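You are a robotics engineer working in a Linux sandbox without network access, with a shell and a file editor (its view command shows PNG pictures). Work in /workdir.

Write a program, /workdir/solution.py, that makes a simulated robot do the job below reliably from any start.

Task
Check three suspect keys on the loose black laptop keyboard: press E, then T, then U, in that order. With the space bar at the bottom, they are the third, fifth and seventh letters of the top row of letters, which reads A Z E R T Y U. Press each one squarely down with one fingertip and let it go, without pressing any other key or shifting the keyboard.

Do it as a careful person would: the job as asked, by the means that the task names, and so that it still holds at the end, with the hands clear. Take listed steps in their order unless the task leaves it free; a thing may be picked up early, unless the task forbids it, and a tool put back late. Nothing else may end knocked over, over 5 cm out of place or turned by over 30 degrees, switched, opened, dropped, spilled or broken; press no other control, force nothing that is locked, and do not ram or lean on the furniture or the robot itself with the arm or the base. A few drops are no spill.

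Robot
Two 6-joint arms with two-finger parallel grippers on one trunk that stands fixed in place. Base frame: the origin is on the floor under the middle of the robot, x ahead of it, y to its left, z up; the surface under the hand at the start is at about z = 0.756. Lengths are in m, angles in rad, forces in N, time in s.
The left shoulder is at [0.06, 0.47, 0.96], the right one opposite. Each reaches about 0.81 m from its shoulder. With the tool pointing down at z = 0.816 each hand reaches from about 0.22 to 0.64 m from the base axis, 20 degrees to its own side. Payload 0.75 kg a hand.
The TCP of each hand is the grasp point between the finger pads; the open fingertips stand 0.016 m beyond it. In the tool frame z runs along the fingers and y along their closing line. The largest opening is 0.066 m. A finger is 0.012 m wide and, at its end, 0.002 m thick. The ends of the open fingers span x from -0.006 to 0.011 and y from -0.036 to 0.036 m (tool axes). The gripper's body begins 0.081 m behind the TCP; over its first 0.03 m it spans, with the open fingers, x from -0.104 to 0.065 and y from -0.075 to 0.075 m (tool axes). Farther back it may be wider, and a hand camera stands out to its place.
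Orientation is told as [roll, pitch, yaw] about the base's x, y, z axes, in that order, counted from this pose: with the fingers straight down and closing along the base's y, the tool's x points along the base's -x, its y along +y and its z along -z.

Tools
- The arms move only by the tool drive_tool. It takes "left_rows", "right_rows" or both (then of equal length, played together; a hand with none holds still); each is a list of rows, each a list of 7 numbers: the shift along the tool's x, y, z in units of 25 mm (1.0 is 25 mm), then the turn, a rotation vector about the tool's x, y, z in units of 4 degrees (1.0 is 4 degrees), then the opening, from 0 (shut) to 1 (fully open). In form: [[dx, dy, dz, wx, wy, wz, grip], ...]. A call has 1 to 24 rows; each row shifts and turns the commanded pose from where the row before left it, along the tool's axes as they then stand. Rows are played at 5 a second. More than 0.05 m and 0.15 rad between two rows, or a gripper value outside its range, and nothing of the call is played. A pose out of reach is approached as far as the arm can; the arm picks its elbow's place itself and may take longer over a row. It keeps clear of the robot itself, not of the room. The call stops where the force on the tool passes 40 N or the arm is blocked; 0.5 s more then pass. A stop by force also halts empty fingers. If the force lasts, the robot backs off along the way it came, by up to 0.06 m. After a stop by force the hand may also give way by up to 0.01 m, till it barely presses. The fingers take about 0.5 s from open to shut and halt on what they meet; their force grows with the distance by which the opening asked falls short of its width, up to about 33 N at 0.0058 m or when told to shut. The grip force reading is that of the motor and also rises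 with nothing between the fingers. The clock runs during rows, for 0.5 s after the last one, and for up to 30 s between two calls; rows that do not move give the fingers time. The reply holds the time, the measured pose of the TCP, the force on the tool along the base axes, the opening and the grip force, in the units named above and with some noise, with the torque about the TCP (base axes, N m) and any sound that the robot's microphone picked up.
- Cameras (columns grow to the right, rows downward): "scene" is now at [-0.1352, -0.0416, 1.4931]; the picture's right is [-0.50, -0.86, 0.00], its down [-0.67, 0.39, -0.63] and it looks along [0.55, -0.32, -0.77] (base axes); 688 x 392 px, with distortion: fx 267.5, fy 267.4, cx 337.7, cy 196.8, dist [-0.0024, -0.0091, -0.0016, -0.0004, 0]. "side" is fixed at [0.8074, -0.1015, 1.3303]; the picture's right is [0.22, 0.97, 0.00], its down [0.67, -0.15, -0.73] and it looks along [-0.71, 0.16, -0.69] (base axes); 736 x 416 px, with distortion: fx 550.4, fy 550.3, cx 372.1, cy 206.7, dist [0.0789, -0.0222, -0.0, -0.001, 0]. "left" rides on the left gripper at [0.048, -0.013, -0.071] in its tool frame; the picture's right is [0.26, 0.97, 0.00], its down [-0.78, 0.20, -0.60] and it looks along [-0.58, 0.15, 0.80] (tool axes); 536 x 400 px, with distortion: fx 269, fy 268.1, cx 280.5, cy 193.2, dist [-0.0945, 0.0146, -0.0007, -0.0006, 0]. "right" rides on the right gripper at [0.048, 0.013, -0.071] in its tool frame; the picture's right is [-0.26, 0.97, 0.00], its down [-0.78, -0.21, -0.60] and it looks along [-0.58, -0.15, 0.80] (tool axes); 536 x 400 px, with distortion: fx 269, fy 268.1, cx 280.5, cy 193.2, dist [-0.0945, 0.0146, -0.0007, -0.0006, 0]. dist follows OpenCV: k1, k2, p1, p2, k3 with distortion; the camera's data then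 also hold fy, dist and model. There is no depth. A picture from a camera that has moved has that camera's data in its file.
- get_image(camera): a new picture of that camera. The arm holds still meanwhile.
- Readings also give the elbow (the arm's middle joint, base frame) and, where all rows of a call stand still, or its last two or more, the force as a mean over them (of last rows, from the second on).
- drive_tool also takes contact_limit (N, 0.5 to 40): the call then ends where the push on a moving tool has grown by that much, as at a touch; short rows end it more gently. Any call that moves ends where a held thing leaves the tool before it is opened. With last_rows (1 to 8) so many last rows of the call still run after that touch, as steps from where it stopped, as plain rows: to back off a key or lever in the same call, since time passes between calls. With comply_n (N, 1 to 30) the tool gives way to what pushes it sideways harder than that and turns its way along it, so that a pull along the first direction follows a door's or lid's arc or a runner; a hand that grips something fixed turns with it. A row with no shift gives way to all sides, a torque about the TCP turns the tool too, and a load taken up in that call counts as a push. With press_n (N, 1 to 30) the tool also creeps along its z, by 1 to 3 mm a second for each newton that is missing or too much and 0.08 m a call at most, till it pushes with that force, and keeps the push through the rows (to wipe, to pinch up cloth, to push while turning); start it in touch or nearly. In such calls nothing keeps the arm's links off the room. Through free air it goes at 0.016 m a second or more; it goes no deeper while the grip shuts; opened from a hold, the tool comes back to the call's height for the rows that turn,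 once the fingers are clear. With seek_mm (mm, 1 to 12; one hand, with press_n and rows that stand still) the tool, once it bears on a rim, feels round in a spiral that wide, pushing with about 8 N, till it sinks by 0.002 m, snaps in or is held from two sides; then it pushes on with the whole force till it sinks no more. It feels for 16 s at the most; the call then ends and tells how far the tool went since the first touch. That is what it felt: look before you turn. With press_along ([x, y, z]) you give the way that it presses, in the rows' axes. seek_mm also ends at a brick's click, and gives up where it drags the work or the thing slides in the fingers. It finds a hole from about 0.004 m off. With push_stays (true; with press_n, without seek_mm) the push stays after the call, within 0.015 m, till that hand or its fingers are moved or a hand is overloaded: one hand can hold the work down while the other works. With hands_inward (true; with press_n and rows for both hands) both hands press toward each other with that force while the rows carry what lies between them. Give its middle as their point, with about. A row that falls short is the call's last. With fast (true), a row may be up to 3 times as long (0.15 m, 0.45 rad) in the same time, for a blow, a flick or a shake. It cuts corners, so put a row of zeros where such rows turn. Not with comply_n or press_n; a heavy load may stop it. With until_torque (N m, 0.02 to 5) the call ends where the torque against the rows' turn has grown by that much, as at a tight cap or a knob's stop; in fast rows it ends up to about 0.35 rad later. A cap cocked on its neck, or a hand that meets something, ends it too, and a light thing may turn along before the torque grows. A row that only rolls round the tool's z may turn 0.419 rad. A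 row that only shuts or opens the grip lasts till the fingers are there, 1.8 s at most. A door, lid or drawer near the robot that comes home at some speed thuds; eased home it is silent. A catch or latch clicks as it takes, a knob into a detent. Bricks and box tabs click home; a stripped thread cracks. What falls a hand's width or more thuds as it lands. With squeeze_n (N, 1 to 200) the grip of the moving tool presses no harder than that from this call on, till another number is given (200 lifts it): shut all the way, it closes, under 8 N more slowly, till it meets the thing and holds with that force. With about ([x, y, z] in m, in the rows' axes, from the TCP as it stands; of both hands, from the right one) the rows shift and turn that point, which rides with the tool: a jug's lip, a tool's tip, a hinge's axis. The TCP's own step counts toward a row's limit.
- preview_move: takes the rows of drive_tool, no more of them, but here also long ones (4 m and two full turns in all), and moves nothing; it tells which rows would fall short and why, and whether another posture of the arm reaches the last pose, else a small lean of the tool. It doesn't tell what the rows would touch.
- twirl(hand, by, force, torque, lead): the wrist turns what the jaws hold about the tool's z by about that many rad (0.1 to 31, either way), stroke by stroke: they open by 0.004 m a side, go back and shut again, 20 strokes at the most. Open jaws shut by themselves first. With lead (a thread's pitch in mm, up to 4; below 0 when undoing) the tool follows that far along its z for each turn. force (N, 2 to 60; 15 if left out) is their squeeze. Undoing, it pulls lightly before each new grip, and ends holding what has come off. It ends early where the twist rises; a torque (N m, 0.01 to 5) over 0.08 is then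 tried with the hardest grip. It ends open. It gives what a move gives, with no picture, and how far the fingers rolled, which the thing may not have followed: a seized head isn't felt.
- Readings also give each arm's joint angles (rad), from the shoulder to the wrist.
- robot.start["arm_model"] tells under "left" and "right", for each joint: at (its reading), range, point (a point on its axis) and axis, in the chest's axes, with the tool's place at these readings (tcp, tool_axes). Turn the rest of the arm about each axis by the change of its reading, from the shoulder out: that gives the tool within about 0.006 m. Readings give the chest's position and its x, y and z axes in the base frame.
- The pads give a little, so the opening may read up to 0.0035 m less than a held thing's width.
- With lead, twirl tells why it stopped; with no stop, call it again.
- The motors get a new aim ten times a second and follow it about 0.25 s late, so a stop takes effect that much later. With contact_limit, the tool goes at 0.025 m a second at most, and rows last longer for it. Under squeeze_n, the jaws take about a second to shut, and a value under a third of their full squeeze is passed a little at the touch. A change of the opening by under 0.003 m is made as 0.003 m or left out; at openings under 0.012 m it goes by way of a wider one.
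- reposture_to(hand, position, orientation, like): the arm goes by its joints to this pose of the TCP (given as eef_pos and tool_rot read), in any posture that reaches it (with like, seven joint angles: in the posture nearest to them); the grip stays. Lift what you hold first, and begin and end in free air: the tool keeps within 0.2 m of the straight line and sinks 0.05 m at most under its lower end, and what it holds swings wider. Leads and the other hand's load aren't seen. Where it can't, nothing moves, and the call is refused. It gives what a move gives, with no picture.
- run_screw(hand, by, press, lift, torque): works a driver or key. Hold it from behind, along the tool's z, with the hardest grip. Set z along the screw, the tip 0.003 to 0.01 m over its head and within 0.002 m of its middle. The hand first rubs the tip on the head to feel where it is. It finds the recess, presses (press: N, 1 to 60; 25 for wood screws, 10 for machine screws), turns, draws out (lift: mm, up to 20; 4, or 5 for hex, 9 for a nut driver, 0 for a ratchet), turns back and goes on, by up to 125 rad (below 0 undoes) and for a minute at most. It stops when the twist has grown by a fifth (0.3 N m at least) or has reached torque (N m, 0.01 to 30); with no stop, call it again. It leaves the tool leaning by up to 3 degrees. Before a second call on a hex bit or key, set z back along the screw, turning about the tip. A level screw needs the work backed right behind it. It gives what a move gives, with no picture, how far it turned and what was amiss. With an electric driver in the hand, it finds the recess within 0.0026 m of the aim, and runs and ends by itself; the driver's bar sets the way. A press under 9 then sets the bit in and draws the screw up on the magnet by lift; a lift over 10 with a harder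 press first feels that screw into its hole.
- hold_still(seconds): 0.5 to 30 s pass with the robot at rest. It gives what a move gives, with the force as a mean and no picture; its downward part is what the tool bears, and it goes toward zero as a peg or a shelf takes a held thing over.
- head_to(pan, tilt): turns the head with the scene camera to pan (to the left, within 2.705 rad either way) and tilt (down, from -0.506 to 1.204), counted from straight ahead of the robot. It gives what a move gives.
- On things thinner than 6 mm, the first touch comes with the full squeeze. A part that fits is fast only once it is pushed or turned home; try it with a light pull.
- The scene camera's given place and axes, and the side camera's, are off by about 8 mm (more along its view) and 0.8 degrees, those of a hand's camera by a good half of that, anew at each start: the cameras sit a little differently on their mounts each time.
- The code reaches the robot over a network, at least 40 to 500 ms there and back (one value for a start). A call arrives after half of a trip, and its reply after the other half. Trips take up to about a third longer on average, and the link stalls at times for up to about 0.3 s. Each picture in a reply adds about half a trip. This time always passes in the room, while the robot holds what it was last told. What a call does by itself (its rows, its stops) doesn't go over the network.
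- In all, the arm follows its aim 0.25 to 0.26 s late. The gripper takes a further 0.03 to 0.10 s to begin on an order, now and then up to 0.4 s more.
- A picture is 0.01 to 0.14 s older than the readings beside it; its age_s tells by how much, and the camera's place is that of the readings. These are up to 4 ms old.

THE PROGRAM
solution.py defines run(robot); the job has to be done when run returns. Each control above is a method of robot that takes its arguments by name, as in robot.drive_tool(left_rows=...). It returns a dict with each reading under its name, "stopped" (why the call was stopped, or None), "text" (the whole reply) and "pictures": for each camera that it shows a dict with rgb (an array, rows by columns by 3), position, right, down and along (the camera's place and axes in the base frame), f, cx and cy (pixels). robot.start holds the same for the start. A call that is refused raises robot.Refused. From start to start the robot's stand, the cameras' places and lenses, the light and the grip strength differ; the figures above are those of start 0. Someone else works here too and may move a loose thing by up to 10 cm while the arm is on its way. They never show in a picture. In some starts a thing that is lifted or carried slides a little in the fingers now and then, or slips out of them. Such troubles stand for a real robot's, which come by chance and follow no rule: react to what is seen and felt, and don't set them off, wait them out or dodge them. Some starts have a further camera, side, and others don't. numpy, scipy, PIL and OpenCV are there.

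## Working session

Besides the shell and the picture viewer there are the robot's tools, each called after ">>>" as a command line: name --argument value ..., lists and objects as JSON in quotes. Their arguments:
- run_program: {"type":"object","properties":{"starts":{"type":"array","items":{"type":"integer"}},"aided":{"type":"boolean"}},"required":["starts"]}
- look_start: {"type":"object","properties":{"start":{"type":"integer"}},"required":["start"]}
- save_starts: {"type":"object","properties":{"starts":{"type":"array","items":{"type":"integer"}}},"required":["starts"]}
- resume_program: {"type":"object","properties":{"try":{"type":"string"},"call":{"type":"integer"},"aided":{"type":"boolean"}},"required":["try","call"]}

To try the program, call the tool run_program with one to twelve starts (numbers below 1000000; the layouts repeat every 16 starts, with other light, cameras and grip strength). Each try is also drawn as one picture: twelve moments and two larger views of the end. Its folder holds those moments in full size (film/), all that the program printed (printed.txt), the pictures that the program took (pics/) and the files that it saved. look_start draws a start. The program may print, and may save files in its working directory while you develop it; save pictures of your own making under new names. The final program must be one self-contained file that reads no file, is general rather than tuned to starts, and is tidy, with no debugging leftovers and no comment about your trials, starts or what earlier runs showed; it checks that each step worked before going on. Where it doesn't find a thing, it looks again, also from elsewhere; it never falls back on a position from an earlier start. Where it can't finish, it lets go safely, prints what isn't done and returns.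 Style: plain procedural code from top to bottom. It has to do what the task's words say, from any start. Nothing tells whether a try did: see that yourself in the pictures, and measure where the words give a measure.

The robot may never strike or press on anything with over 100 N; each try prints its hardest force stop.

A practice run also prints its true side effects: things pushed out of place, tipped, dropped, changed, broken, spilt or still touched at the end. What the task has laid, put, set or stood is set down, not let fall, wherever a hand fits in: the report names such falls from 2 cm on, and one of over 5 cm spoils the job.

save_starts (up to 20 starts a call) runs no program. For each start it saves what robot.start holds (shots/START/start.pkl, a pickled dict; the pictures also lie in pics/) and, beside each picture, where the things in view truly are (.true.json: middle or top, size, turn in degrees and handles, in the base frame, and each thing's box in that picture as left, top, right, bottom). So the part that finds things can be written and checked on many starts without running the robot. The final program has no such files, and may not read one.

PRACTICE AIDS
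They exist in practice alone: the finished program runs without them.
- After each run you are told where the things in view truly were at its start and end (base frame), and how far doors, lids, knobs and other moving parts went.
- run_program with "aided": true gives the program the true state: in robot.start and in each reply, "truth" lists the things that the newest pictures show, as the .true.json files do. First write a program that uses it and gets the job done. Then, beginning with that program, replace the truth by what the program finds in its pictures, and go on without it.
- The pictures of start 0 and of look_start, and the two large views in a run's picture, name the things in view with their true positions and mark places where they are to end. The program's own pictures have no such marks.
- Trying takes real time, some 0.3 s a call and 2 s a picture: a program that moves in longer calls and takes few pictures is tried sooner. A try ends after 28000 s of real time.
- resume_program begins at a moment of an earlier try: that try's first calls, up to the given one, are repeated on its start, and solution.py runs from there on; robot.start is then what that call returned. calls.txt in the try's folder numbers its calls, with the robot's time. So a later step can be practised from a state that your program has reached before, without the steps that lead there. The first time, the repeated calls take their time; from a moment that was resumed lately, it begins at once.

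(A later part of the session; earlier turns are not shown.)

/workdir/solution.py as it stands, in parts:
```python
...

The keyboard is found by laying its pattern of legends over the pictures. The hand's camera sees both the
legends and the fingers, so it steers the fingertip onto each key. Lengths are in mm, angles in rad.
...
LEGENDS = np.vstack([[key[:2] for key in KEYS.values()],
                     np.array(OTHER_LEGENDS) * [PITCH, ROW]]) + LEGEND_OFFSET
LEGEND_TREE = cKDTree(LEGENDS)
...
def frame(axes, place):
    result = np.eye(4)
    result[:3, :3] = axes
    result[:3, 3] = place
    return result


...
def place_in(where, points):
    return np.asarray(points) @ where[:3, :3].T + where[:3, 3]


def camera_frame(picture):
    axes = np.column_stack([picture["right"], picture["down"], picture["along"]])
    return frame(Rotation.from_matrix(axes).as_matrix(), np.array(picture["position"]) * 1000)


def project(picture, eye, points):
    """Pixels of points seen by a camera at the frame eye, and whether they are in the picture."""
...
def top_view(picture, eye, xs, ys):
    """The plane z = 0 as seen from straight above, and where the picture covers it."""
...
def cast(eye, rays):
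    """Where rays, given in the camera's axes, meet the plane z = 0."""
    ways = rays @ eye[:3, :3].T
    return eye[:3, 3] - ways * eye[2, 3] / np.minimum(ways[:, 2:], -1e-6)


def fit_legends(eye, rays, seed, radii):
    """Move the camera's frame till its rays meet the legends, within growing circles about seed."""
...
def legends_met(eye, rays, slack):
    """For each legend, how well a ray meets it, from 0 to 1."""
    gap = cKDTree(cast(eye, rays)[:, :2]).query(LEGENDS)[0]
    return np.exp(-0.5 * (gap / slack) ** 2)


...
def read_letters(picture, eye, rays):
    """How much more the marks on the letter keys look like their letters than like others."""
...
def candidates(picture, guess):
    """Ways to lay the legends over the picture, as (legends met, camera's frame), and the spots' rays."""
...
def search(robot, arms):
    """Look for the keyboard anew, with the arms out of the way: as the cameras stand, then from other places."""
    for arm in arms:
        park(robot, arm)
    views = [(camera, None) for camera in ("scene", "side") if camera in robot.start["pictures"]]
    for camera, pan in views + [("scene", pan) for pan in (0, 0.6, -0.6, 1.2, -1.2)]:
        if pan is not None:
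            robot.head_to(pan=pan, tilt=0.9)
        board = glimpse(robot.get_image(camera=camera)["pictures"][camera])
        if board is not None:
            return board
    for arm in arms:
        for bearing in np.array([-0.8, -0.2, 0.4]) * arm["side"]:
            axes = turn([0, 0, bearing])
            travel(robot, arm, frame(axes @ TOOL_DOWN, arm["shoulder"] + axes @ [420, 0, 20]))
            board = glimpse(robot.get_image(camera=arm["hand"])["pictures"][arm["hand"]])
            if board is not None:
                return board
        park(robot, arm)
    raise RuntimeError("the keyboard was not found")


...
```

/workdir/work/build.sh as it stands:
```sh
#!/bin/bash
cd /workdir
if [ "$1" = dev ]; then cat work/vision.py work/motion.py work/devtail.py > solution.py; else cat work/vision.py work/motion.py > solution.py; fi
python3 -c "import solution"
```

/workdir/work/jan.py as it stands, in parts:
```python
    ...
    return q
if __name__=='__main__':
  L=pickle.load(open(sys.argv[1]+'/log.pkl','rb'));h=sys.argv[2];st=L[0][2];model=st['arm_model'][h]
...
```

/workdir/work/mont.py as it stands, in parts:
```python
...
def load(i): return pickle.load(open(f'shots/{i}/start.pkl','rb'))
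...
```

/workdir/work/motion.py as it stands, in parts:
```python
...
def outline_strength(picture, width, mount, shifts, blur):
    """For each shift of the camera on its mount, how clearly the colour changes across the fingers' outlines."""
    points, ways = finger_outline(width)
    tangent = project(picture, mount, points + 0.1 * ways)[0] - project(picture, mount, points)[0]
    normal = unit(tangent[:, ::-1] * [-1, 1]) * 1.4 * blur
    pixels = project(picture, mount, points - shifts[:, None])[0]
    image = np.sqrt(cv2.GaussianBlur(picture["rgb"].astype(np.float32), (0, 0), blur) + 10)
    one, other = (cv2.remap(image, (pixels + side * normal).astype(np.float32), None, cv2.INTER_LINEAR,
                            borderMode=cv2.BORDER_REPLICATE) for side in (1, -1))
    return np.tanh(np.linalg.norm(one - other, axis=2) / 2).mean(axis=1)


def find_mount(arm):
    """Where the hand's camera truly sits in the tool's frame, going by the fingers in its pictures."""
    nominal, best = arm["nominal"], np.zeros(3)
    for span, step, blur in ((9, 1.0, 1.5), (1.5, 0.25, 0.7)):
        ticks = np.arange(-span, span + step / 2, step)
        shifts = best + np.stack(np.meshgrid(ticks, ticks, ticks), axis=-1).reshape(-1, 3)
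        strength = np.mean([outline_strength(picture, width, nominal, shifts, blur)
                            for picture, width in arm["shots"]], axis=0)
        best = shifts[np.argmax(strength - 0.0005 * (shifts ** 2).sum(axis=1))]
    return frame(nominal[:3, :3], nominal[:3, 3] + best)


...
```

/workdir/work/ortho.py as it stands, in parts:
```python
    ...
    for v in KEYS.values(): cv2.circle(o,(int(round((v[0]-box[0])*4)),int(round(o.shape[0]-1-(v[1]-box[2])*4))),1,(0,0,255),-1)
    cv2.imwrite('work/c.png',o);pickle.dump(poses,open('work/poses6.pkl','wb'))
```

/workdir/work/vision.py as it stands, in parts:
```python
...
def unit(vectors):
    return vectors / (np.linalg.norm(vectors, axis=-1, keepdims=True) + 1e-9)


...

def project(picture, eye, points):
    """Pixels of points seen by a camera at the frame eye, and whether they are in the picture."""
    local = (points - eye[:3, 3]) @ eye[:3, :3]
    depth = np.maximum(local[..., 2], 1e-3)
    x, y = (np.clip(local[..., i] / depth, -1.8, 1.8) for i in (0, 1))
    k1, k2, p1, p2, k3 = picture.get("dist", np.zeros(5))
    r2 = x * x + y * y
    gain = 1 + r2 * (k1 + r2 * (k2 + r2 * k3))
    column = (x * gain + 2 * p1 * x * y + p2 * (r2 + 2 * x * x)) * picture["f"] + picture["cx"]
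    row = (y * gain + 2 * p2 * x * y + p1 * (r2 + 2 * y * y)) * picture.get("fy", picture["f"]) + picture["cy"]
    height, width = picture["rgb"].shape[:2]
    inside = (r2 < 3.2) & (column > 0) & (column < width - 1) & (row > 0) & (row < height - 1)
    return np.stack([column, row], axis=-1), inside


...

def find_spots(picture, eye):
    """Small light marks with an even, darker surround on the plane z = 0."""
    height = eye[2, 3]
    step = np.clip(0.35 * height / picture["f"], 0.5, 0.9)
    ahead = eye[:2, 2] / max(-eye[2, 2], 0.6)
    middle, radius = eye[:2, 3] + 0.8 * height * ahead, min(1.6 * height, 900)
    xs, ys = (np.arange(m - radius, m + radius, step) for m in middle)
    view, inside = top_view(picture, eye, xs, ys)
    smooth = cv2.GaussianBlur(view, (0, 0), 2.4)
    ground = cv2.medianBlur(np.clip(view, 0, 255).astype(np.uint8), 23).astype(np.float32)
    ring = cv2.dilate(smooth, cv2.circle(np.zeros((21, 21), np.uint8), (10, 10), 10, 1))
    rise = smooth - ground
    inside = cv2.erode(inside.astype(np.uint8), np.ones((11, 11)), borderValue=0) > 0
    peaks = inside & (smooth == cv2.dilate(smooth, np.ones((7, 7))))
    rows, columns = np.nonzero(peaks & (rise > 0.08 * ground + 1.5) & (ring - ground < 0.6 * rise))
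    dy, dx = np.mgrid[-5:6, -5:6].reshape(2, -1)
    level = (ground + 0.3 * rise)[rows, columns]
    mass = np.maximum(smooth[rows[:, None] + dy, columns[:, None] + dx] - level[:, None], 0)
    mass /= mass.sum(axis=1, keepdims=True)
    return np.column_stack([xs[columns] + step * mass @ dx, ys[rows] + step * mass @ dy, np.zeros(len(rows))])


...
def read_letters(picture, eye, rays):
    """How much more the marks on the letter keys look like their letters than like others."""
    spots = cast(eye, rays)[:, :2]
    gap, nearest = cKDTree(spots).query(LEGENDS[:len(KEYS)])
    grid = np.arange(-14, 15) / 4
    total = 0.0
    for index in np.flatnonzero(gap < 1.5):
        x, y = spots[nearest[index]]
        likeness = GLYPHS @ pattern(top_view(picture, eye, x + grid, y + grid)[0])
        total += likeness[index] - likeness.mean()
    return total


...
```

```bash
cd /workdir && cat runs/007_start3/trace.txt; grep -B3 -A3 CLICK runs/007_start5/trace.txt | cut -c1-150; grep -h -E "mount|SEE" runs/007_start9/trace.txt runs/007_start14/trace.txt | cut -c1-170
```

```text
glimpse (array([461.1, 152.7, 763.0]), -83)
  mount [-3.0  1.0  1.2] [0.9, 0.77]
  SEE left E tip [  3.9 -32.2 150.2] idle 16.4 lean 14.1 E at [446.9 129.2 771.8] rot [-83.2  -0.9  -1.2] fits 36/1.6 33/-0.2 31/-0.0
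  mount [-3.0  1.2  1.2] [0.91, 0.76, 0.86]
  SEE left E tip [ 33.2 -13.7 132.2] idle 5.6 lean 14.9 E at [446.8 129.6 771.5] rot [-83.2  -1.3  -1.6] fits 33/1.9 29/-0.4 28/-0.2
  mount [-3.0  1.2  1.2] [0.91, 0.76, 0.86, 0.73]
  SEE left E tip [ 6.9 -8.1 89.1] idle 10.1 lean 14.0 E at [447.4 130.2 771.9] rot [-83.1  -0.8  -1.2] fits 32/2.3 30/-0.3 30/0.1
      nudge [ -0.2   0.5 -25.4] went [ -2.4   2.0 -28.1] F 10 
  SEE left E tip [-2.3 -1.4 31.7] idle 9.4 lean 12.9 E at [448.4 131.0 772.3] rot [-83.1  -0.4  -1.2] fits 22/2.2 20/-0.2 20/0.1
      nudge [  2.5  -0.8 -14.8] went [  1.0   0.3 -15.0] F 7 
      nudge [ 1.5 -1.1  0.2] went [-0.0 -0.2 -1.7] F 20 
  SEE left E tip [-1.7 -0.4 15.0] idle 9.1 lean 12.6 E at [448.4 131.0 772.5] rot [-83.0  -0.4  -1.3] fits 20/1.8 20/0.1 19/-0.1
      nudge [ 1.5 -1.0 -6.9] went [ 2.4 -1.7 -4.9] F 14 
  SEE left E tip [ 1.6  0.3 10.5] idle 9.5 lean 13.1 E at [448.2 131.4 772.1] rot [-83.0  -0.5  -1.2] fits 20/1.7 18/0.0 18/-0.0
      nudge [-0.7  0.4 -1.5] went [ 0.8  0.1 -1.2] F 8 
      nudge [-1.1  0.4 -1.5] went [ 0.2 -0.1 -0.3] F 5 
      nudge [-1.2  0.4 -1.5] went [-2.8 -0.1 -4.1] F 19 
      nudge [ 0.2  0.4 -1.5] went [-0.1  0.1 -0.3] F 12 
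      nudge [ 0.2  0.4 -1.5] went [-0.7 -0.0 -2.2] F 16 
      nudge [ 0.6  0.3 -1.5] went [-0.5  0.3 -1.9] F 18 
      nudge [-0.0 -0.0 -1.5] went [ 0.3 -0.2 -0.8] F 16 CLICK
      nudge [-0.0 -0.0 -2.0] went [ 0.5 -0.0 -0.4] F 20 CLICK
    lift 45 went [10.7 -8.8 41.2]
  SEE left E tip [-0.7 -1.7 -1.2] idle 9.0 lean 12.3 E at [448.8 131.1 772.6] rot [-83.0  -0.3  -1.1] fits 19/1.9 18/0.0 17/-0.0
E pressed and let go, 1.8 mm from its middle
      nudge [ -1.8  -3.1 -44.5] went [ -3.3  -2.3 -42.6] F 15 
  SEE left T tip [-2.9 -0.4 37.1] idle 9.4 lean 13.0 E at [448.8 129.5 772.1] rot [-83.2  -0.8  -1.5] fits 24/2.4 22/-0.5 21/-0.3
      nudge [  2.4  -2.1 -20.1] went [  0.9  -2.0 -21.1] F 20 
  SEE left T tip [-0.8 -1.0 16.2] idle 8.9 lean 12.3 E at [449.1 130.0 772.1] rot [-83.2  -0.5  -1.0] fits 27/2.8 24/-0.2 24/-0.6
      nudge [ 1.2  0.1 -8.2] went [ 1.4 -0.2 -8.0] F 21 
  SEE left T tip [ 0.5 -0.4  8.4] idle 8.8 lean 12.2 E at [449.4 130.2 771.8] rot [-83.3  -0.5  -0.8] fits 21/2.0 19/-0.5 18/-0.9
      nudge [-0.1  0.3 -1.5] went [ 0.3 -0.1 -1.1] F 18 
      nudge [-0.2  0.4 -1.5] went [ 1.0 -0.2 -0.8] F 11 
      nudge [-0.7  0.4 -1.5] went [ 0.8 -0.0 -0.1] F 8 
      nudge [-1.1  0.5 -1.5] went [ 0.7  0.3 -0.8] F 6 
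      nudge [-1.4  0.3 -1.5] went [-1.4  0.0 -2.3] F 10 
      nudge [-0.7  0.3 -1.5] went [-0.2  0.1 -0.5] F 6 
      nudge [-0.6  0.2 -1.5] went [-1.3  0.3 -1.8] F 4 
      nudge [-0.0 -0.0 -1.5] went [-0.4 -0.1 -1.1] F 6 
      nudge [-0.0 -0.0 -1.5] went [-0.5 -0.1 -1.0] F 8 CLICK
      nudge [-0.0 -0.0 -2.0] went [ 0.5 -0.0 -0.1] F 8 CLICK
    lift 45 went [ 8.4 -7.3 38.6]
  SEE left T tip [-0.4 -0.4 -1.0] idle 8.6 lean 11.8 E at [449.3 130.0 771.9] rot [-83.2  -0.5  -0.7] fits 15/1.6 14/-0.8 13/-0.3
T pressed and let go, 0.6 mm from its middle
      nudge [ -2.8  -3.6 -47.2] went [ -4.6  -5.1 -47.2] F 26 
  SEE left U tip [-1.0 -2.0 35.5] idle 9.6 lean 13.3 E at [448.7 129.4 771.6] rot [-83.1  -0.4  -1.2] fits 25/2.5 23/-1.0 23/-0.8
      nudge [  1.9   0.6 -18.5] went [  1.0   0.2 -17.2] F 17 
  SEE left U tip [-0.1 -1.1 18.7] idle 9.4 lean 13.0 E at [449.0 129.7 771.2] rot [-83.2  -0.4  -1.0] fits 21/2.4 20/-0.8 20/-0.1
      nudge [  0.7   0.6 -10.7] went [ 1.5  0.0 -9.4] F 9 
  SEE left U tip [ 1.1 -0.2  9.0] idle 9.6 lean 13.3 E at [449.3 129.8 771.4] rot [-83.2  -0.4  -1.0] fits 18/1.8 15/-0.3 14/0.0
      nudge [-0.4  0.4 -1.5] went [ 0.7  0.3 -1.1] F 8 
      nudge [-0.7  0.2 -1.5] went [-0.6 -0.2 -1.7] F 6 
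      nudge [-0.4  0.3 -1.5] went [ 0.5  0.0 -0.1] F 5 
      nudge [-0.6  0.3 -1.5] went [-2.5  0.7 -5.3] F 26 
      nudge [-0.0 -0.0 -1.5] went [-0.3 -0.1 -0.9] F 26 CLICK
      nudge [-0.0 -0.0 -2.0] went [-0.1 -0.0 -0.5] F 22 CLICK
    lift 45 went [ 8.7 -8.7 45.1]
  SEE left U tip [-0.9 -1.1 -0.9] idle 8.8 lean 12.2 E at [449.3 130.3 771.7] rot [-83.2  -0.4  -0.8] fits 17/1.7 16/-0.1 15/-0.1
U pressed and let go, 1.4 mm from its middle
    lift 76.69999999999993 went [  7.9  -8.3 106.2]
heard ['click', 'click', 'click'] Fmax 29 clock 72.1 calls 62
      nudge [ 0.2 -0.3 -1.5] went [ 0.9 -0.6 -0.7] F 7 
      nudge [-0.2  0.1 -1.5] went [ 0.1 -0.0 -1.2] F 7 
      nudge [-0.3  0.1 -1.5] went [ 1.1  0.2 -0.3] F 6 
      nudge [-0.9 -0.0 -1.5] went [-1.2  0.2 -2.6] F 9 CLICK
      nudge [-0.0 -0.0 -2.0] went [-0.3 -0.2 -1.0] F 14 CLICK
    lift 45 went [11.7  3.7 40.2]
  SEE left E tip [ 0.1  0.0 -1.7] idle 8.3 lean 11.6 E at [508.8 667.7 768.0] rot [-40.1  -0.3  -0.5] fits 15/1.6 14/0.1 14/-0.2
E pressed and let go, 0.1 mm from its middle
--
      nudge [ 0.4  0.0 -1.5] went [-0.6 -0.4 -2.6] F 16 
      nudge [ 0.6  0.2 -1.5] went [-0.5  0.4 -1.8] F 14 
      nudge [-0.0 -0.0 -1.5] went [ 0.3 -0.1 -0.4] F 14 
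      nudge [-0.0 -0.0 -1.5] went [ 0.5 -0.1 -1.8] F 14 CLICK
      nudge [-0.0 -0.0 -2.0] went [ 0.6  0.0 -0.3] F 17 CLICK
    lift 45 went [11.8  4.1 41.0]
  SEE left T tip [-0.5 -0.8 -2.0] idle 8.9 lean 12.4 E at [509.4 667.8 767.8] rot [-40.1  -0.3  -0.7] fits 20/1.8 17/0.1 17/-0.5
T pressed and let go, 1.0 mm from its middle
--
      nudge [-0.1  0.2 -1.5] went [-0.9  0.4 -2.0] F 7 
      nudge [ 0.3 -0.0 -1.5] went [-0.9  0.1 -2.3] F 13 
      nudge [-0.0 -0.0 -1.5] went [ 0.8  0.2 -0.5] F 8 
      nudge [-0.0 -0.0 -1.5] went [-0.0 -0.4 -1.0] F 15 CLICK
      nudge [-0.0 -0.0 -2.0] went [ 0.3  0.0 -0.2] F 15 CLICK
    lift 45 went [11.7  3.9 40.2]
  SEE left U tip [-0.2 -0.8 -1.3] idle 8.7 lean 12.1 E at [510.2 668.9 767.3] rot [-40.2  -0.2  -0.4] fits 22/1.7 21/-0.1 20/-0.0
U pressed and let go, 0.8 mm from its middle
  mount [ 0.5  0.5 -1.5] [0.49, 0.82]
  SEE left E tip [ 10.8 -40.6 160.9] idle 17.1 lean 14.6 E at [465.9 104.5 759.5] rot [-86.9   0.2  -1.2] fits 42/1.0 37/-0.1 35/-0.1
  mount [ 0.8  0.5 -1.8] [0.49, 0.81, 0.56]
  SEE left E tip [ 31.8 -13.4 131.9] idle 5.5 lean 14.9 E at [465.4 103.9 759.3] rot [-86.9  -0.1  -1.9] fits 36/1.5 32/-0.1 30/-0.1
  mount [ 0.8  0.5 -1.8] [0.49, 0.81, 0.56, 0.72]
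  SEE left E tip [ 8.0 -8.2 91.0] idle 10.6 lean 14.8 E at [466.4 102.9 759.5] rot [-86.9   0.3  -1.7] fits 35/1.9 33/0.0 31/0.0
  SEE left E tip [-1.9 -0.3 34.9] idle 9.3 lean 13.0 E at [467.2 102.1 759.7] rot [-86.9   0.9  -1.1] fits 27/1.6 25/0.2 24/-0.4
  SEE left E tip [-1.8  0.1 13.5] idle 9.2 lean 12.8 E at [467.3 101.9 759.7] rot [-86.9   1.0  -1.1] fits 28/1.9 26/0.1 25/-0.3
  SEE left E tip [-0.2 -1.2  7.3] idle 9.1 lean 12.7 E at [467.7 101.6 759.4] rot [-87.0   0.8  -1.1] fits 27/1.9 25/0.1 24/-0.3
  SEE left E tip [-0.3 -1.4 -1.5] idle 9.2 lean 12.8 E at [467.6 101.6 759.7] rot [-87.0   1.1  -1.0] fits 25/1.7 23/0.2 22/-0.4
  SEE left T tip [-0.1  0.7 36.4] idle 8.9 lean 12.4 E at [466.0 102.3 760.0] rot [-86.9   0.6  -1.2] fits 26/1.9 25/-0.4 24/-0.4
  SEE left T tip [-0.5 -0.3 12.0] idle 8.3 lean 11.5 E at [466.1 101.9 760.3] rot [-87.0   0.8  -0.8] fits 30/2.2 27/-0.6 27/-0.3
  SEE left T tip [-1.1 -0.2  7.9] idle 8.2 lean 11.3 E at [466.1 101.9 760.1] rot [-86.9   0.8  -0.9] fits 29/2.3 27/-0.6 26/-0.3
  SEE left T tip [-1.3 -1.0 -1.6] idle 7.9 lean 10.9 E at [466.2 101.8 760.2] rot [-86.9   0.8  -0.9] fits 25/1.9 24/-0.3 23/-0.1
  SEE left U tip [ 1.7  1.2 35.3] idle 12.9 lean 18.1 E at [464.7 101.9 760.5] rot [-86.9   0.7  -1.4] fits 21/1.5 18/-0.5 18/-0.5
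  SEE left U tip [-0.3 -0.6 18.0] idle 11.7 lean 16.3 E at [465.2 101.7 759.9] rot [-87.0   0.7  -0.5] fits 26/2.2 23/-0.7 23/-0.2
  SEE left U tip [ 0.7 -0.5  6.4] idle 11.7 lean 16.4 E at [465.2 101.8 760.1] rot [-87.1   0.6  -0.8] fits 25/2.1 23/-0.2 21/-0.6
  SEE left U tip [-1.3  0.1 -1.6] idle 11.6 lean 16.1 E at [465.4 101.3 760.3] rot [-87.0   0.7  -0.7] fits 25/2.3 24/-0.3 23/0.1
  mount [ 6.2  2.0 -2.8] [0.9, 0.89]
  SEE left E tip [ 29.7 -30.4 144.8] idle 31.5 lean 27.9 E at [487.6  18.4 771.3] rot [-89.1  -2.9  -3.2] fits 40/2.5 36/-0.3 34/-0.0
  mount [ 6.2  2.2 -2.8] [0.89, 0.89, 0.94]
  SEE left E tip [ 33.5 -15.5 130.7] idle 8.9 lean 24.8 E at [488.7  18.7 773.1] rot [-88.9  -3.5  -3.5] fits 39/2.5 35/-0.2 33/-0.1
  mount [ 6.2  2.2 -2.8] [0.89, 0.89, 0.94, 0.88]
  SEE left E tip [ 7.3 -8.2 87.1] idle 15.0 lean 21.3 E at [490.9  20.2 774.5] rot [-88.6  -3.4  -2.7] fits 31/2.4 29/-0.1 28/-0.1
  SEE left E tip [ 0.8 -2.5 31.0] idle 14.0 lean 19.9 E at [493.5  23.5 775.4] rot [-88.2  -3.0  -2.7] fits 29/2.5 26/0.3 26/-0.2
  SEE left E tip [ 0.0 -2.5 16.3] idle 13.8 lean 19.6 E at [494.3  24.2 775.4] rot [-88.0  -2.9  -2.7] fits 25/2.0 24/0.3 24/-0.2
  SEE left E tip [ 0.1 -1.4  6.1] idle 13.5 lean 19.1 E at [494.7  24.6 775.3] rot [-88.0  -2.8  -2.5] fits 25/2.0 23/0.3 23/-0.2
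  SEE left E tip [-0.1  0.2 -0.7] idle 13.6 lean 19.2 E at [495.1  25.0 775.2] rot [-87.9  -2.9  -2.4] fits 23/2.1 22/-0.2 22/0.3
  SEE left T tip [-0.7  0.4 35.0] idle 18.5 lean 26.7 E at [494.0  23.9 773.5] rot [-88.2  -2.6  -2.6] fits 25/2.6 23/-0.4 23/-1.1
  SEE left T tip [ 2.3  0.0 17.0] idle 18.2 lean 26.3 E at [494.9  25.0 773.3] rot [-88.2  -3.0  -2.5] fits 23/2.5 22/-0.8 20/-0.7
  SEE left T tip [ 0.9 -0.7  8.7] idle 18.0 lean 25.9 E at [495.3  25.3 773.4] rot [-88.3  -2.9  -2.5] fits 23/2.4 21/-0.6 21/-0.8
  SEE left T tip [ 0.7 -1.0 -0.8] idle 17.6 lean 25.3 E at [495.7  25.9 773.2] rot [-88.2  -3.1  -2.2] fits 22/2.1 21/0.0 21/-0.5
  mount [-3.2 -1.2  8.8] [0.86, 0.9]
  SEE right U tip [-30.0 -44.0 159.4] idle 26.7 lean 23.4 E at [499.6  16.8 772.5] rot [-86.0  -2.6   1.9] fits 49/0.9 43/-0.1 42/0.0
  mount [-3.2 -1.2  9.0] [0.85, 0.9, 0.95]
  SEE right U tip [-32.8 -13.6 135.3] idle 8.0 lean 22.1 E at [497.4  17.2 771.5] rot [-86.0  -2.4   1.0] fits 34/1.0 33/-0.2 33/-0.2
  mount [-3.2 -1.2  9.0] [0.85, 0.9, 0.95, 0.92]
  SEE right U tip [-4.4 -0.3 91.1] idle 14.2 lean 20.2 E at [494.2  18.0 769.4] rot [-85.9  -2.8   1.4] fits 29/1.1 28/-0.4 27/-0.4
  SEE right U tip [ 3.8 -0.5 30.4] idle 11.4 lean 16.1 E at [491.2  20.9 769.9] rot [-85.5  -2.5   1.4] fits 24/1.4 22/-0.2 22/-0.2
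  SEE right U tip [ 1.5  0.4 16.7] idle 11.5 lean 16.2 E at [490.8  21.4 769.8] rot [-85.4  -2.5   1.3] fits 23/1.5 22/-0.2 22/-0.2
  SEE right U tip [ 0.6 -0.5  7.7] idle 11.3 lean 15.9 E at [490.4  21.6 770.1] rot [-85.3  -2.4   1.3] fits 19/1.5 17/0.1 17/0.1
  SEE right U tip [ 0.1 -0.2 -1.7] idle 11.4 lean 15.9 E at [490.0  22.3 770.1] rot [-85.2  -2.5   1.2] fits 19/1.3 18/-0.1 17/0.2
```

```bash
cd /workdir && cat > work/spots.py <<'E'
import sys,pickle; sys.path.insert(0,'.')
import solution as S
from solution import *
def pics(run):
    L=pickle.load(open(f'runs/{run}/log.pkl','rb'))
    return [list(r['pictures'].values())[0] for n,k,r in L if n=='get_image']
def fit(p):
    cam=camera_frame(p); g=frame(cam[:3,:3],cam[:3,3]-[0,0,768]); f,r=candidates(p,g)
    eye=max(f[:8],key=lambda x:x[0]+3*read_letters(p,x[1],r))[1]
    f,r=candidates(p,eye); m,eye=max(f[:8],key=lambda x:x[0]+3*read_letters(p,x[1],r))
    return eye,r,m
if __name__=='__main__':
  ims=[]
  for a in sys.argv[1:]:
    run,i=a.split(':'); p=pics(run)[int(i)]; eye,r,m=fit(p)
    im=cv2.resize((255*(p['rgb'][...,::-1]/255.)**0.7).astype(np.uint8),None,fx=1.7,fy=1.7,interpolation=cv2.INTER_CUBIC)
    for q in project(p,eye,cast(eye,r))[0]: cv2.circle(im,tuple(((q+.5)*1.7).astype(int).tolist()),11,(0,255,0),1)
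    px,ins=project(p,eye,np.c_[LEGENDS,np.zeros(len(LEGENDS))])
    for q in px[ins]: cv2.circle(im,tuple(((q+.5)*1.7).astype(int).tolist()),1,(0,0,255),-1)
    cv2.putText(im,'%s %.0f'%(a,m),(5,20),0,.6,(0,255,255),1); ims.append(im)
  while len(ims)%2: ims.append(0*ims[0])
  cv2.imwrite('work/c.png',np.vstack([np.hstack(ims[i:i+2]) for i in range(0,len(ims),2)]))
E
python3 work/spots.py 007_start3:10 007_start5:6 007_start14:17 007_start14:11
```

```text
(no output)
```

View /workdir/work/c.png

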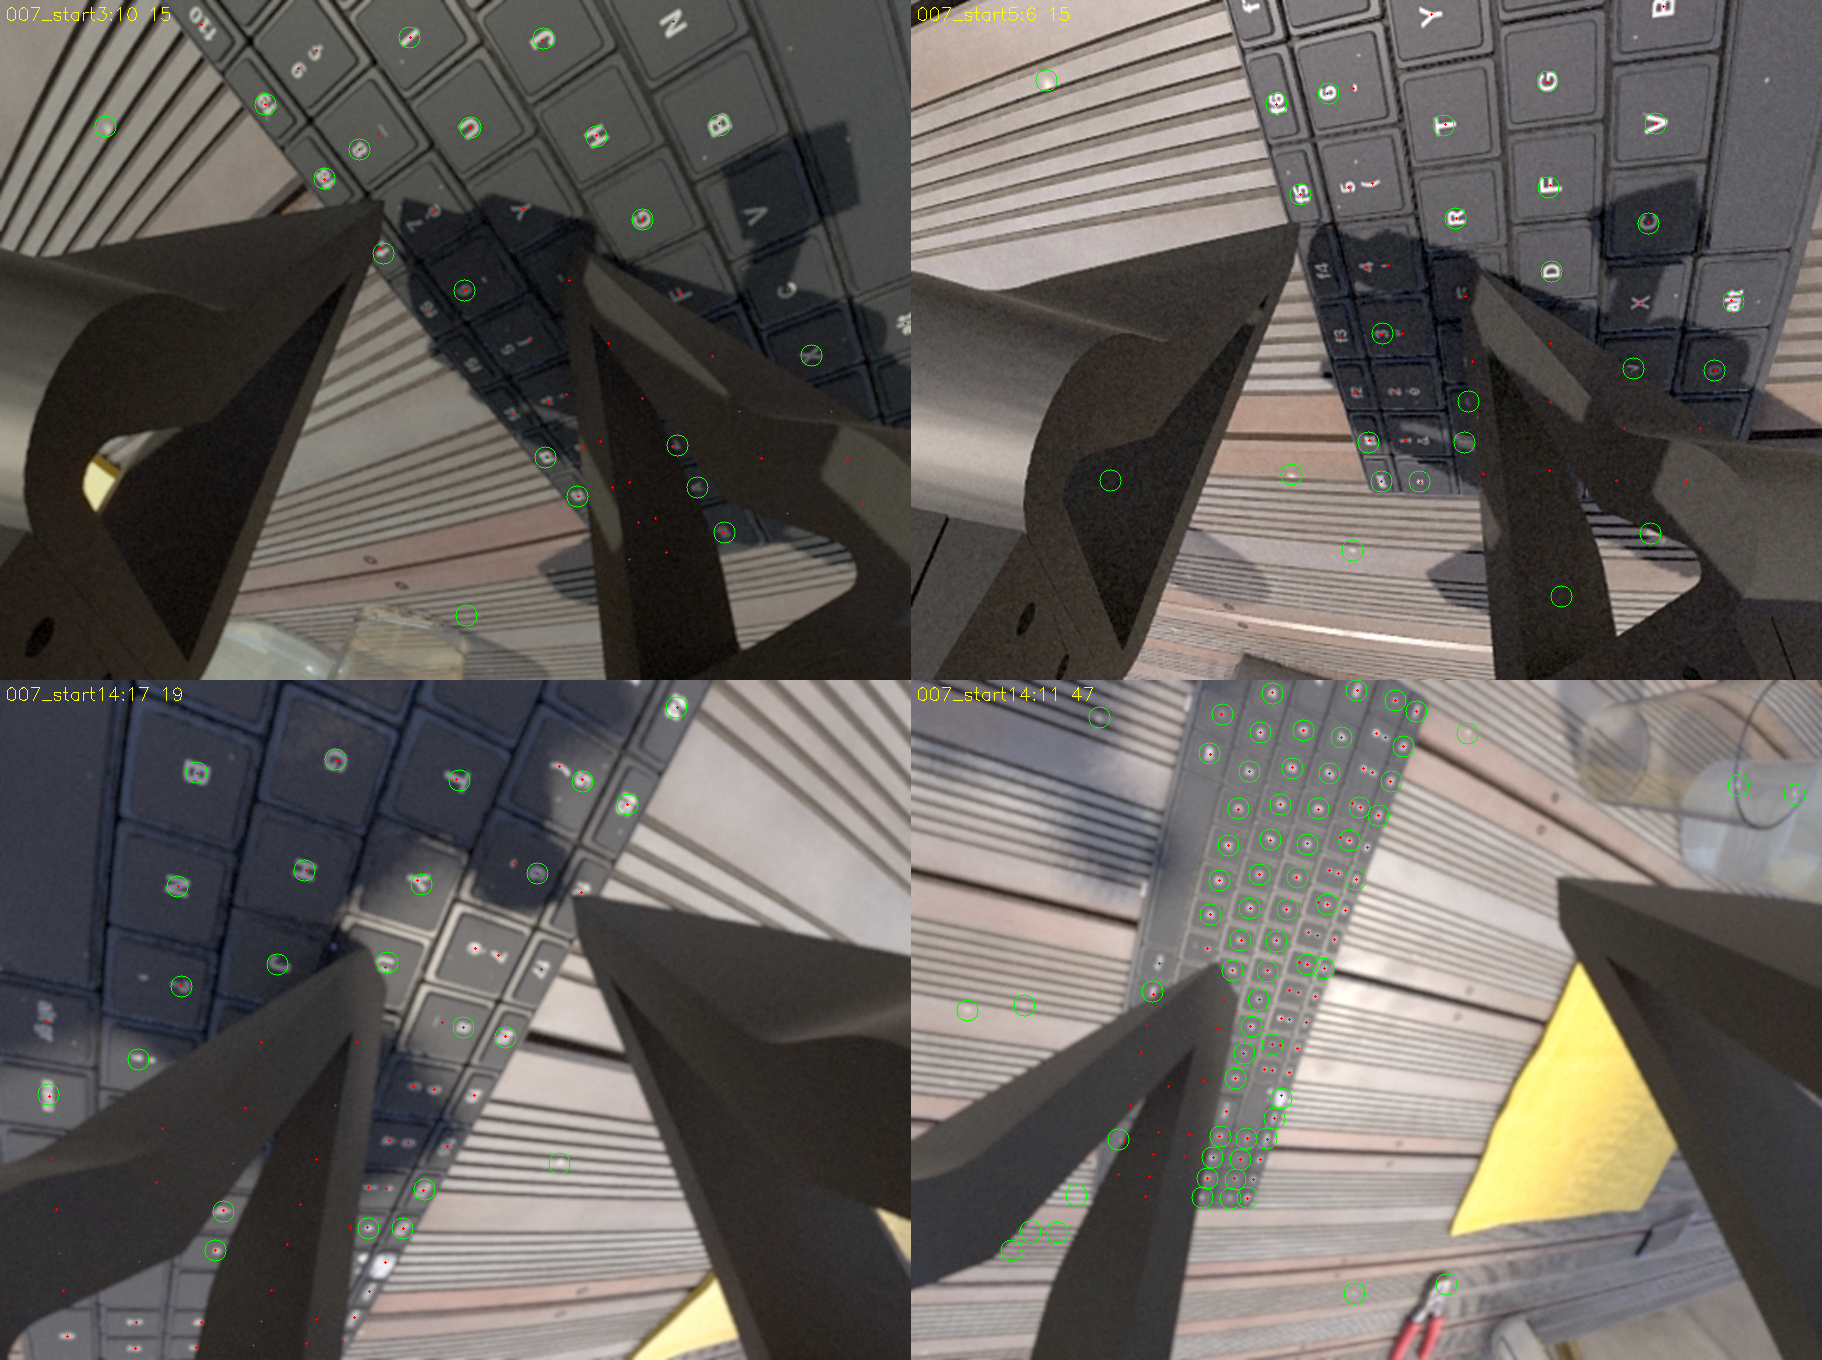

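```bash
cd /workdir && nproc && cat > work/bench.py <<'E'
import sys,pickle,os,time; sys.path.insert(0,'.'); sys.path.insert(0,'work')
import solution as S
from solution import *
from spots import pics,fit
from multiprocessing import Pool
cv2.setNumThreads(1)
def one(a):
    tag,p=a
    try: eye,r,m=fit(p)
    except Exception: return None
    return (tag,p,eye) if m>11 else None
if __name__=='__main__':
    items=[]
    for run in sys.argv[1:]: items+=[('hand %s:%d'%(run,i),p) for i,p in enumerate(pics(run))]
    for i in range(16):
        st=pickle.load(open(f'shots/{i}/start.pkl','rb'))
        items+=[('%s %d'%(c,i),st['pictures'][c]) for c in ('scene','side')]
    with Pool(4) as P: out=[o for o in P.map(one,items) if o]
    pickle.dump(out,open('work/bench.pkl','wb')); print(len(items),len(out))
E
OMP_NUM_THREADS=1 python3 work/bench.py 006_start0 007_start3 007_start5 007_start9 007_start14
cat > work/ts.py <<'E'
import sys,pickle,time; sys.path.insert(0,'.')
import solution as S
from solution import *
B=pickle.load(open('work/bench.pkl','rb'))
def spots2(picture, eye, disc=13, pre=1.0, thr=0.08, rf=0.6, off=12, rr=10):
    height = eye[2, 3]
    step = np.clip(0.35 * height / picture["f"], 0.5, 0.9)
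    ahead = eye[:2, 2] / max(-eye[2, 2], 0.6)
    middle, radius = eye[:2, 3] + 0.8 * height * ahead, min(1.6 * height, 900)
    xs, ys = (np.arange(m - radius, m + radius, step) for m in middle)
    view, inside = top_view(picture, eye, xs, ys)
    light = np.log(np.maximum(cv2.GaussianBlur(view, (0, 0), pre), 0) + off)
    marks = cv2.morphologyEx(light, cv2.MORPH_TOPHAT, cv2.getStructuringElement(cv2.MORPH_ELLIPSE, (disc, disc)))
    rise = cv2.GaussianBlur(marks, (0, 0), 2.2)
    ring = cv2.dilate(rise, cv2.circle(np.zeros((2*rr+1, 2*rr+1), np.uint8), (rr, rr), rr, 1))
    inside = cv2.erode(inside.astype(np.uint8), np.ones((11, 11)), borderValue=0) > 0
    peaks = inside & (rise == cv2.dilate(rise, np.ones((7, 7))))
    rows, columns = np.nonzero(peaks & (rise > thr) & (ring < rf * rise))
    dy, dx = np.mgrid[-5:6, -5:6].reshape(2, -1)
    mass = np.maximum(rise[rows[:, None] + dy, columns[:, None] + dx] - 0.4*rise[rows, columns][:, None], 0)
    mass /= mass.sum(axis=1, keepdims=True)
    return np.column_stack([xs[columns] + step * mass @ dx, ys[rows] + step * mass @ dy, np.zeros(len(rows))])
def score(f):
    R={}
    for tag,p,eye in B:
        s=f(p,eye); rays=(s-eye[:3,3])@eye[:3,:3]; slack=np.clip(0.6 * eye[2, 3] / p["f"], 0.9, 1.6)
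        e=fit_legends(eye,rays,np.zeros(2),((400,slack),)*2)
        k=tag.split()[0]+('low' if eye[2,3]<125 else '')
        R.setdefault(k,[]).append((legends_met(e,rays,slack).sum(),(LEGEND_TREE.query(s[:,:2])[0]>3).sum(),np.linalg.norm(place_in(e@np.linalg.inv(eye),[37,0,0])-[37,0,0])))
    return ' | '.join('%s min %.0f mean %.1f false %.0f d %.2f'%(k,np.min(v,0)[0],*np.mean(v,0)) for k,v in R.items())
if __name__=='__main__':
  print('old',score(find_spots))
  for kw in ({},dict(disc=11),dict(disc=15),dict(thr=.12),dict(rf=.7),dict(rf=.5),dict(pre=1.6),dict(pre=.6),dict(rr=8),dict(rr=12)):
    print(kw,score(lambda p,e:spots2(p,e,**kw)),flush=True)
E
python3 work/ts.py
```

```text
2
Still running in the background as job /tmp/bash_jobs.1000/cb6cf9993786 (pid 2160).
```

```bash
cat /tmp/bash_jobs.1000/cb6cf9993786/stdout /tmp/bash_jobs.1000/cb6cf9993786/stderr; ps aux | grep python | head
```

```text
2
agent     2193  0.0  0.0   4320  2652 ?        S    04:44   0:00 grep python
```

```bash
kill -- -$(cat /tmp/bash_jobs.1000/cb6cf9993786/pid); cd /workdir && free -m | head -2 && python3 - <<'E'
import pickle,collections
C=collections.Counter()
for i in range(16):
    st=pickle.load(open(f'shots/{i}/start.pkl','rb'))
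    for c,p in st['pictures'].items(): C[(c,p.get('model'),p['rgb'].shape,len(p.get('dist',[])))]+=1
    print(i,[(c,round(p['f']),[round(float(x),3) for x in p.get('dist',[])[:2]]) for c,p in st['pictures'].items()])
print(C)
s=open('work/vision.py').read()
a=s.index('def project(');b=s.index('def find_spots(')
s=s[:a]+'''def lens(picture):
    matrix = [[picture["f"], 0, picture["cx"]], [0, picture.get("fy", picture["f"]), picture["cy"]], [0, 0, 1]]
    return np.array(matrix, float), np.array(picture.get("dist", np.zeros(5)), float)


def project(picture, eye, points):
    """The pixels of points that lie before a camera at the frame eye."""
    local = (points - eye[:3, 3]) @ eye[:3, :3]
    x, y = local[..., 0] / local[..., 2], local[..., 1] / local[..., 2]
    matrix, (k1, k2, p1, p2, k3) = lens(picture)
    r2 = x * x + y * y
    gain = 1 + r2 * (k1 + r2 * (k2 + r2 * k3))
    bent = np.stack([x * gain + 2 * p1 * x * y + p2 * (r2 + 2 * x * x),
                     y * gain + 2 * p2 * x * y + p1 * (r2 + 2 * y * y)], axis=-1)
    return bent * matrix.diagonal()[:2] + matrix[:2, 2]


def top_view(picture, eye, middle, step, half):
    """A square of the plane z = 0 in grey, as from straight above, and where the picture covers it."""
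    offsets = (np.arange(-half, half + 1) * step).astype(np.float32)
    way = np.append(middle, 0) - eye[:3, 3]
    to_rays = eye[:3, :3].T @ np.column_stack([[step, 0, 0], [0, step, 0], way - [half * step, half * step, 0]])
    columns, rows = cv2.initUndistortRectifyMap(*lens(picture), np.linalg.inv(to_rays), np.eye(3),
                                                (len(offsets), len(offsets)), cv2.CV_32FC1)
    grey = cv2.cvtColor(picture["rgb"].astype(np.float32), cv2.COLOR_RGB2GRAY)
    x, y, z = way[0] + offsets, way[1] + offsets[:, None], way[2]
    ahead = x * eye[0, 2] + y * eye[1, 2] + z * eye[2, 2] > 0.49 * np.sqrt(x * x + y * y + z * z)
    inside = ahead & (columns > 0) & (columns < grey.shape[1] - 1) & (rows > 0) & (rows < grey.shape[0] - 1)
    return cv2.remap(grey, columns, rows, cv2.INTER_CUBIC, borderMode=cv2.BORDER_REPLICATE), inside


'''+s[b:]
s=s.replace('''    middle, radius = eye[:2, 3] + 0.8 * height * ahead, min(1.6 * height, 900)
    xs, ys = (np.arange(m - radius, m + radius, step) for m in middle)
    view, inside = top_view(picture, eye, xs, ys)
''','''    middle, half = eye[:2, 3] + 0.8 * height * ahead, int(np.clip(1.6 * height, 100, 900) / step)
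    view, inside = top_view(picture, eye, middle, step, half)
''')
s=s.replace('''    return np.column_stack([xs[columns] + step * mass @ dx, ys[rows] + step * mass @ dy, np.zeros(len(rows))])''',
'''    places = middle + step * (np.column_stack([columns + mass @ dx, rows + mass @ dy]) - half)
    return np.column_stack([places, np.zeros(len(places))])''')
s=s.replace('''    grid = np.arange(-14, 15) / 4
''','').replace('''        x, y = spots[nearest[index]]
''','').replace("top_view(picture, eye, x + grid, y + grid)[0]","top_view(picture, eye, spots[nearest[index]], 0.25, 14)[0]")
open('work/vision.py','w').write(s)
s=open('work/motion.py').read()
s=s.replace("project(picture, mount, points + 0.1 * ways)[0] - project(picture, mount, points)[0]","project(picture, mount, points + 0.1 * ways) - project(picture, mount, points)")
s=s.replace("project(picture, mount, points - shifts[:, None])[0]","project(picture, mount, points - shifts[:, None])")
s=s.replace("((9, 1.0, 1.5), (1.5, 0.25, 0.7))","((12, 1.0, 1.5), (1.5, 0.25, 0.7))")
open('work/motion.py','w').write(s)
s=open('work/spots.py').read()
s=s.replace("project(p,eye,cast(eye,r))[0]","project(p,eye,cast(eye,r))").replace("px,ins=project(p,eye,np.c_[LEGENDS,np.zeros(len(LEGENDS))])","P=np.c_[LEGENDS,np.zeros(len(LEGENDS))];px=project(p,eye,P);ins=unit(P-eye[:3,3])@eye[:3,2]>.5")
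open('work/spots.py','w').write(s)
s=open('work/bench.py').read()
s=s.replace("with Pool(4) as P: out=[o for o in P.map(one,items) if o]","out=[o for o in map(one,items) if o]")
open('work/bench.py','w').write(s)
E
work/build.sh dev; time python3 work/bench.py 006_start0 007_start3 007_start5 007_start9 007_start14
cat > work/ts.py <<'E'
import sys,pickle,time; sys.path.insert(0,'.')
import solution as S
from solution import *
B=pickle.load(open('work/bench.pkl','rb'))
def spots2(picture, eye, disc=13, pre=1.0, thr=0.08, rf=0.6, off=12, rr=10):
    height = eye[2, 3]
    step = np.clip(0.35 * height / picture["f"], 0.5, 0.9)
    ahead = eye[:2, 2] / max(-eye[2, 2], 0.6)
    middle, half = eye[:2, 3] + 0.8 * height * ahead, int(np.clip(1.6 * height, 100, 900) / step)
    view, inside = top_view(picture, eye, middle, step, half)
    light = np.log(np.maximum(cv2.GaussianBlur(view, (0, 0), pre), 0) + off)
    marks = cv2.morphologyEx(light, cv2.MORPH_TOPHAT, cv2.getStructuringElement(cv2.MORPH_ELLIPSE, (disc, disc)))
    rise = cv2.GaussianBlur(marks, (0, 0), 2.2)
    ring = cv2.dilate(rise, cv2.circle(np.zeros((2*rr+1, 2*rr+1), np.uint8), (rr, rr), rr, 1))
    inside = cv2.erode(inside.astype(np.uint8), np.ones((11, 11)), borderValue=0) > 0
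    peaks = inside & (rise == cv2.dilate(rise, np.ones((7, 7))))
    rows, columns = np.nonzero(peaks & (rise > thr) & (ring < rf * rise))
    dy, dx = np.mgrid[-5:6, -5:6].reshape(2, -1)
    mass = np.maximum(rise[rows[:, None] + dy, columns[:, None] + dx] - 0.4*rise[rows, columns][:, None], 0)
    mass /= mass.sum(axis=1, keepdims=True)
    places = middle + step * (np.column_stack([columns + mass @ dx, rows + mass @ dy]) - half)
    return np.column_stack([places, np.zeros(len(places))])
def score(f):
    R={}
    for tag,p,eye in B:
        s=f(p,eye); rays=(s-eye[:3,3])@eye[:3,:3]; slack=np.clip(0.6 * eye[2, 3] / p["f"], 0.9, 1.6)
        e=fit_legends(eye,rays,np.zeros(2),((400,slack),)*2)
        k=tag.split()[0]+('low' if eye[2,3]<125 else '')
        R.setdefault(k,[]).append((legends_met(e,rays,slack).sum(),(LEGEND_TREE.query(s[:,:2])[0]>3).sum(),np.linalg.norm(place_in(e@np.linalg.inv(eye),[37,0,0])-[37,0,0])))
    return ' | '.join('%s min %.0f mean %.1f false %.0f d %.2f'%(k,np.min(v,0)[0],*np.mean(v,0)) for k,v in R.items())
if __name__=='__main__':
  print('old',score(find_spots))
  for kw in ({},dict(disc=11),dict(disc=15),dict(thr=.12),dict(rf=.7),dict(rf=.5),dict(pre=1.6),dict(pre=.6),dict(rr=8),dict(rr=12)):
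    print(kw,score(lambda p,e:spots2(p,e,**kw)),flush=True)
E
time python3 work/ts.py
```

```text
               total        used        free      shared  buff/cache   available
Mem:            3984         251        3826          13          61        3732
0 [('scene', 268, [-0.002, -0.009]), ('right', 269, [-0.095, 0.015]), ('left', 269, [-0.095, 0.015]), ('side', 550, [0.079, -0.022])]
1 [('scene', 329, [-0.002, -0.009]), ('right', 269, [-0.095, 0.015]), ('left', 269, [-0.095, 0.015]), ('side', 550, [0.079, -0.022])]
2 [('scene', 302, [-0.002, -0.009]), ('right', 269, [-0.095, 0.015]), ('left', 269, [-0.095, 0.015]), ('side', 550, [0.079, -0.022])]
3 [('scene', 338, [-0.002, -0.009]), ('right', 269, [-0.095, 0.015]), ('left', 269, [-0.095, 0.015]), ('side', 550, [0.079, -0.022])]
4 [('scene', 292, [-0.002, -0.009]), ('right', 269, [-0.095, 0.015]), ('left', 269, [-0.095, 0.015]), ('side', 550, [0.079, -0.022])]
5 [('scene', 297, [-0.002, -0.009]), ('right', 269, [-0.095, 0.015]), ('left', 269, [-0.095, 0.015]), ('side', 550, [0.079, -0.022])]
6 [('scene', 337, [-0.002, -0.009]), ('right', 269, [-0.095, 0.015]), ('left', 269, [-0.095, 0.015]), ('side', 550, [0.079, -0.022])]
7 [('scene', 282, [-0.002, -0.009]), ('right', 269, [-0.095, 0.015]), ('left', 269, [-0.095, 0.015]), ('side', 550, [0.079, -0.022])]
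8 [('scene', 263, [-0.002, -0.009]), ('right', 269, [-0.095, 0.015]), ('left', 269, [-0.095, 0.015]), ('side', 550, [0.079, -0.022])]
9 [('scene', 326, [-0.002, -0.009]), ('right', 269, [-0.095, 0.015]), ('left', 269, [-0.095, 0.015]), ('side', 550, [0.079, -0.022])]
10 [('scene', 336, [-0.002, -0.009]), ('right', 269, [-0.095, 0.015]), ('left', 269, [-0.095, 0.015]), ('side', 550, [0.079, -0.022])]
11 [('scene', 290, [-0.002, -0.009]), ('right', 269, [-0.095, 0.015]), ('left', 269, [-0.095, 0.015]), ('side', 550, [0.079, -0.022])]
12 [('scene', 300, [-0.002, -0.009]), ('right', 269, [-0.095, 0.015]), ('left', 269, [-0.095, 0.015]), ('side', 550, [0.079, -0.022])]
13 [('scene', 322, [-0.002, -0.009]), ('right', 269, [-0.095, 0.015]), ('left', 269, [-0.095, 0.015]), ('side', 550, [0.079, -0.022])]
14 [('scene', 334, [-0.002, -0.009]), ('right', 269, [-0.095, 0.015]), ('left', 269, [-0.095, 0.015]), ('side', 550, [0.079, -0.022])]
15 [('scene', 278, [-0.002, -0.009]), ('right', 269, [-0.095, 0.015]), ('left', 269, [-0.095, 0.015]), ('side', 550, [0.079, -0.022])]
Counter({('scene', 'radial', (392, 688, 3), 5): 16, ('right', 'radial', (400, 536, 3), 5): 16, ('left', 'radial', (400, 536, 3), 5): 16, ('side', 'radial', (416, 736, 3), 5): 16})
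113 113
old hand min 19 mean 32.7 false 32 d 0.02 | handlow min 15 mean 23.2 false 6 d 0.03 | scene min 41 mean 53.1 false 511 d 0.09 | side min 63 mean 70.0 false 516 d 0.05
{} hand min 23 mean 34.2 false 48 d 0.11 | handlow min 19 mean 24.8 false 16 d 0.11 | scene min 40 mean 57.6 false 489 d 0.63 | side min 61 mean 68.9 false 534 d 0.16
{'disc': 11} hand min 24 mean 34.2 false 41 d 0.10 | handlow min 19 mean 24.8 false 15 d 0.11 | scene min 37 mean 56.5 false 485 d 0.76 | side min 58 mean 68.2 false 448 d 0.17
{'disc': 15} hand min 23 mean 34.0 false 51 d 0.11 | handlow min 18 mean 24.3 false 15 d 0.11 | scene min 42 mean 56.6 false 441 d 0.47 | side min 62 mean 68.8 false 546 d 0.24
{'thr': 0.12} hand min 23 mean 34.0 false 25 d 0.10 | handlow min 19 mean 24.7 false 12 d 0.11 | scene min 37 mean 54.9 false 315 d 0.68 | side min 54 mean 67.8 false 285 d 0.16
{'rf': 0.7} hand min 24 mean 35.6 false 90 d 0.11 | handlow min 19 mean 26.4 false 28 d 0.12 | scene min 43 mean 61.1 false 841 d 0.61 | side min 63 mean 71.0 false 838 d 0.11
{'rf': 0.5} hand min 22 mean 33.1 false 23 d 0.13 | handlow min 18 mean 23.3 false 8 d 0.10 | scene min 32 mean 51.7 false 245 d 0.59 | side min 57 mean 65.6 false 294 d 0.21
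{'pre': 1.6} hand min 24 mean 34.4 false 40 d 0.09 | handlow min 19 mean 25.2 false 14 d 0.09 | scene min 42 mean 58.0 false 462 d 0.54 | side min 62 mean 69.2 false 458 d 0.15
{'pre': 0.6} hand min 23 mean 33.9 false 48 d 0.14 | handlow min 19 mean 24.0 false 15 d 0.11 | scene min 40 mean 57.0 false 497 d 0.66 | side min 61 mean 68.0 false 560 d 0.21
{'rr': 8} hand min 24 mean 34.1 false 47 d 0.13 | handlow min 21 mean 25.6 false 15 d 0.12 | scene min 38 mean 59.9 false 490 d 0.58 | side min 59 mean 67.3 false 484 d 0.27
{'rr': 12} hand min 23 mean 33.2 false 42 d 0.14 | handlow min 17 mean 23.1 false 16 d 0.11 | scene min 36 mean 53.2 false 404 d 0.59 | side min 55 mean 68.4 false 470 d 0.16
real	0m55.602s
user	0m50.557s
sys	0m5.176s

real	2m32.612s
user	2m40.873s
sys	0m21.589s
```

```bash
cd /workdir && python3 - <<'E'
import pickle,glob,numpy as np
for run in sorted(glob.glob('runs/00[67]*')):
    L=pickle.load(open(run+'/log.pkl','rb'))
    for h in ('left','right'):
        D=np.array([(r[h+'_joint angles'][3],np.linalg.norm(r[h+'_wrist_force']),len(k.get(h+'_rows',[])),r[h+'_wrist_force'][2]) for n,k,r in L if n=='drive_tool' and h+'_rows' in k])
        if len(D)<10: continue
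        out=[]
        for lo,hi in ((0,.8),(.8,.9),(.9,1.),(1.,1.2),(1.2,3)):
            m=(D[:,0]>lo)&(D[:,0]<=hi)
            out.append('%d: %2.0f/%2.0f'%(m.sum(),D[m,1].mean(),D[m,1].max()) if m.any() else '-')
        print(run,h,' | '.join(out), 'min elbow',D[:,0].min())
E
```

```text
runs/006_start0 left - | 10: 12/24 | 35: 12/26 | - | 1: 14/14 min elbow 0.894
runs/006_start0 right - | 2: 19/30 | 14: 16/30 | - | 2: 15/15 min elbow 0.885
runs/007_start14 left 1: 31/31 | 25: 18/33 | 3: 18/30 | - | 1: 15/15 min elbow 0.794
runs/007_start14 right - | 2: 20/31 | 14: 14/27 | - | 2: 15/15 min elbow 0.862
runs/007_start3 left - | - | - | 12: 18/29 | 33: 13/22 min elbow 1.07
runs/007_start5 left - | - | - | - | 48: 11/18 min elbow 1.354
runs/007_start9 left - | - | 24: 16/30 | 11: 14/28 | 16:  9/16 min elbow 0.922
```

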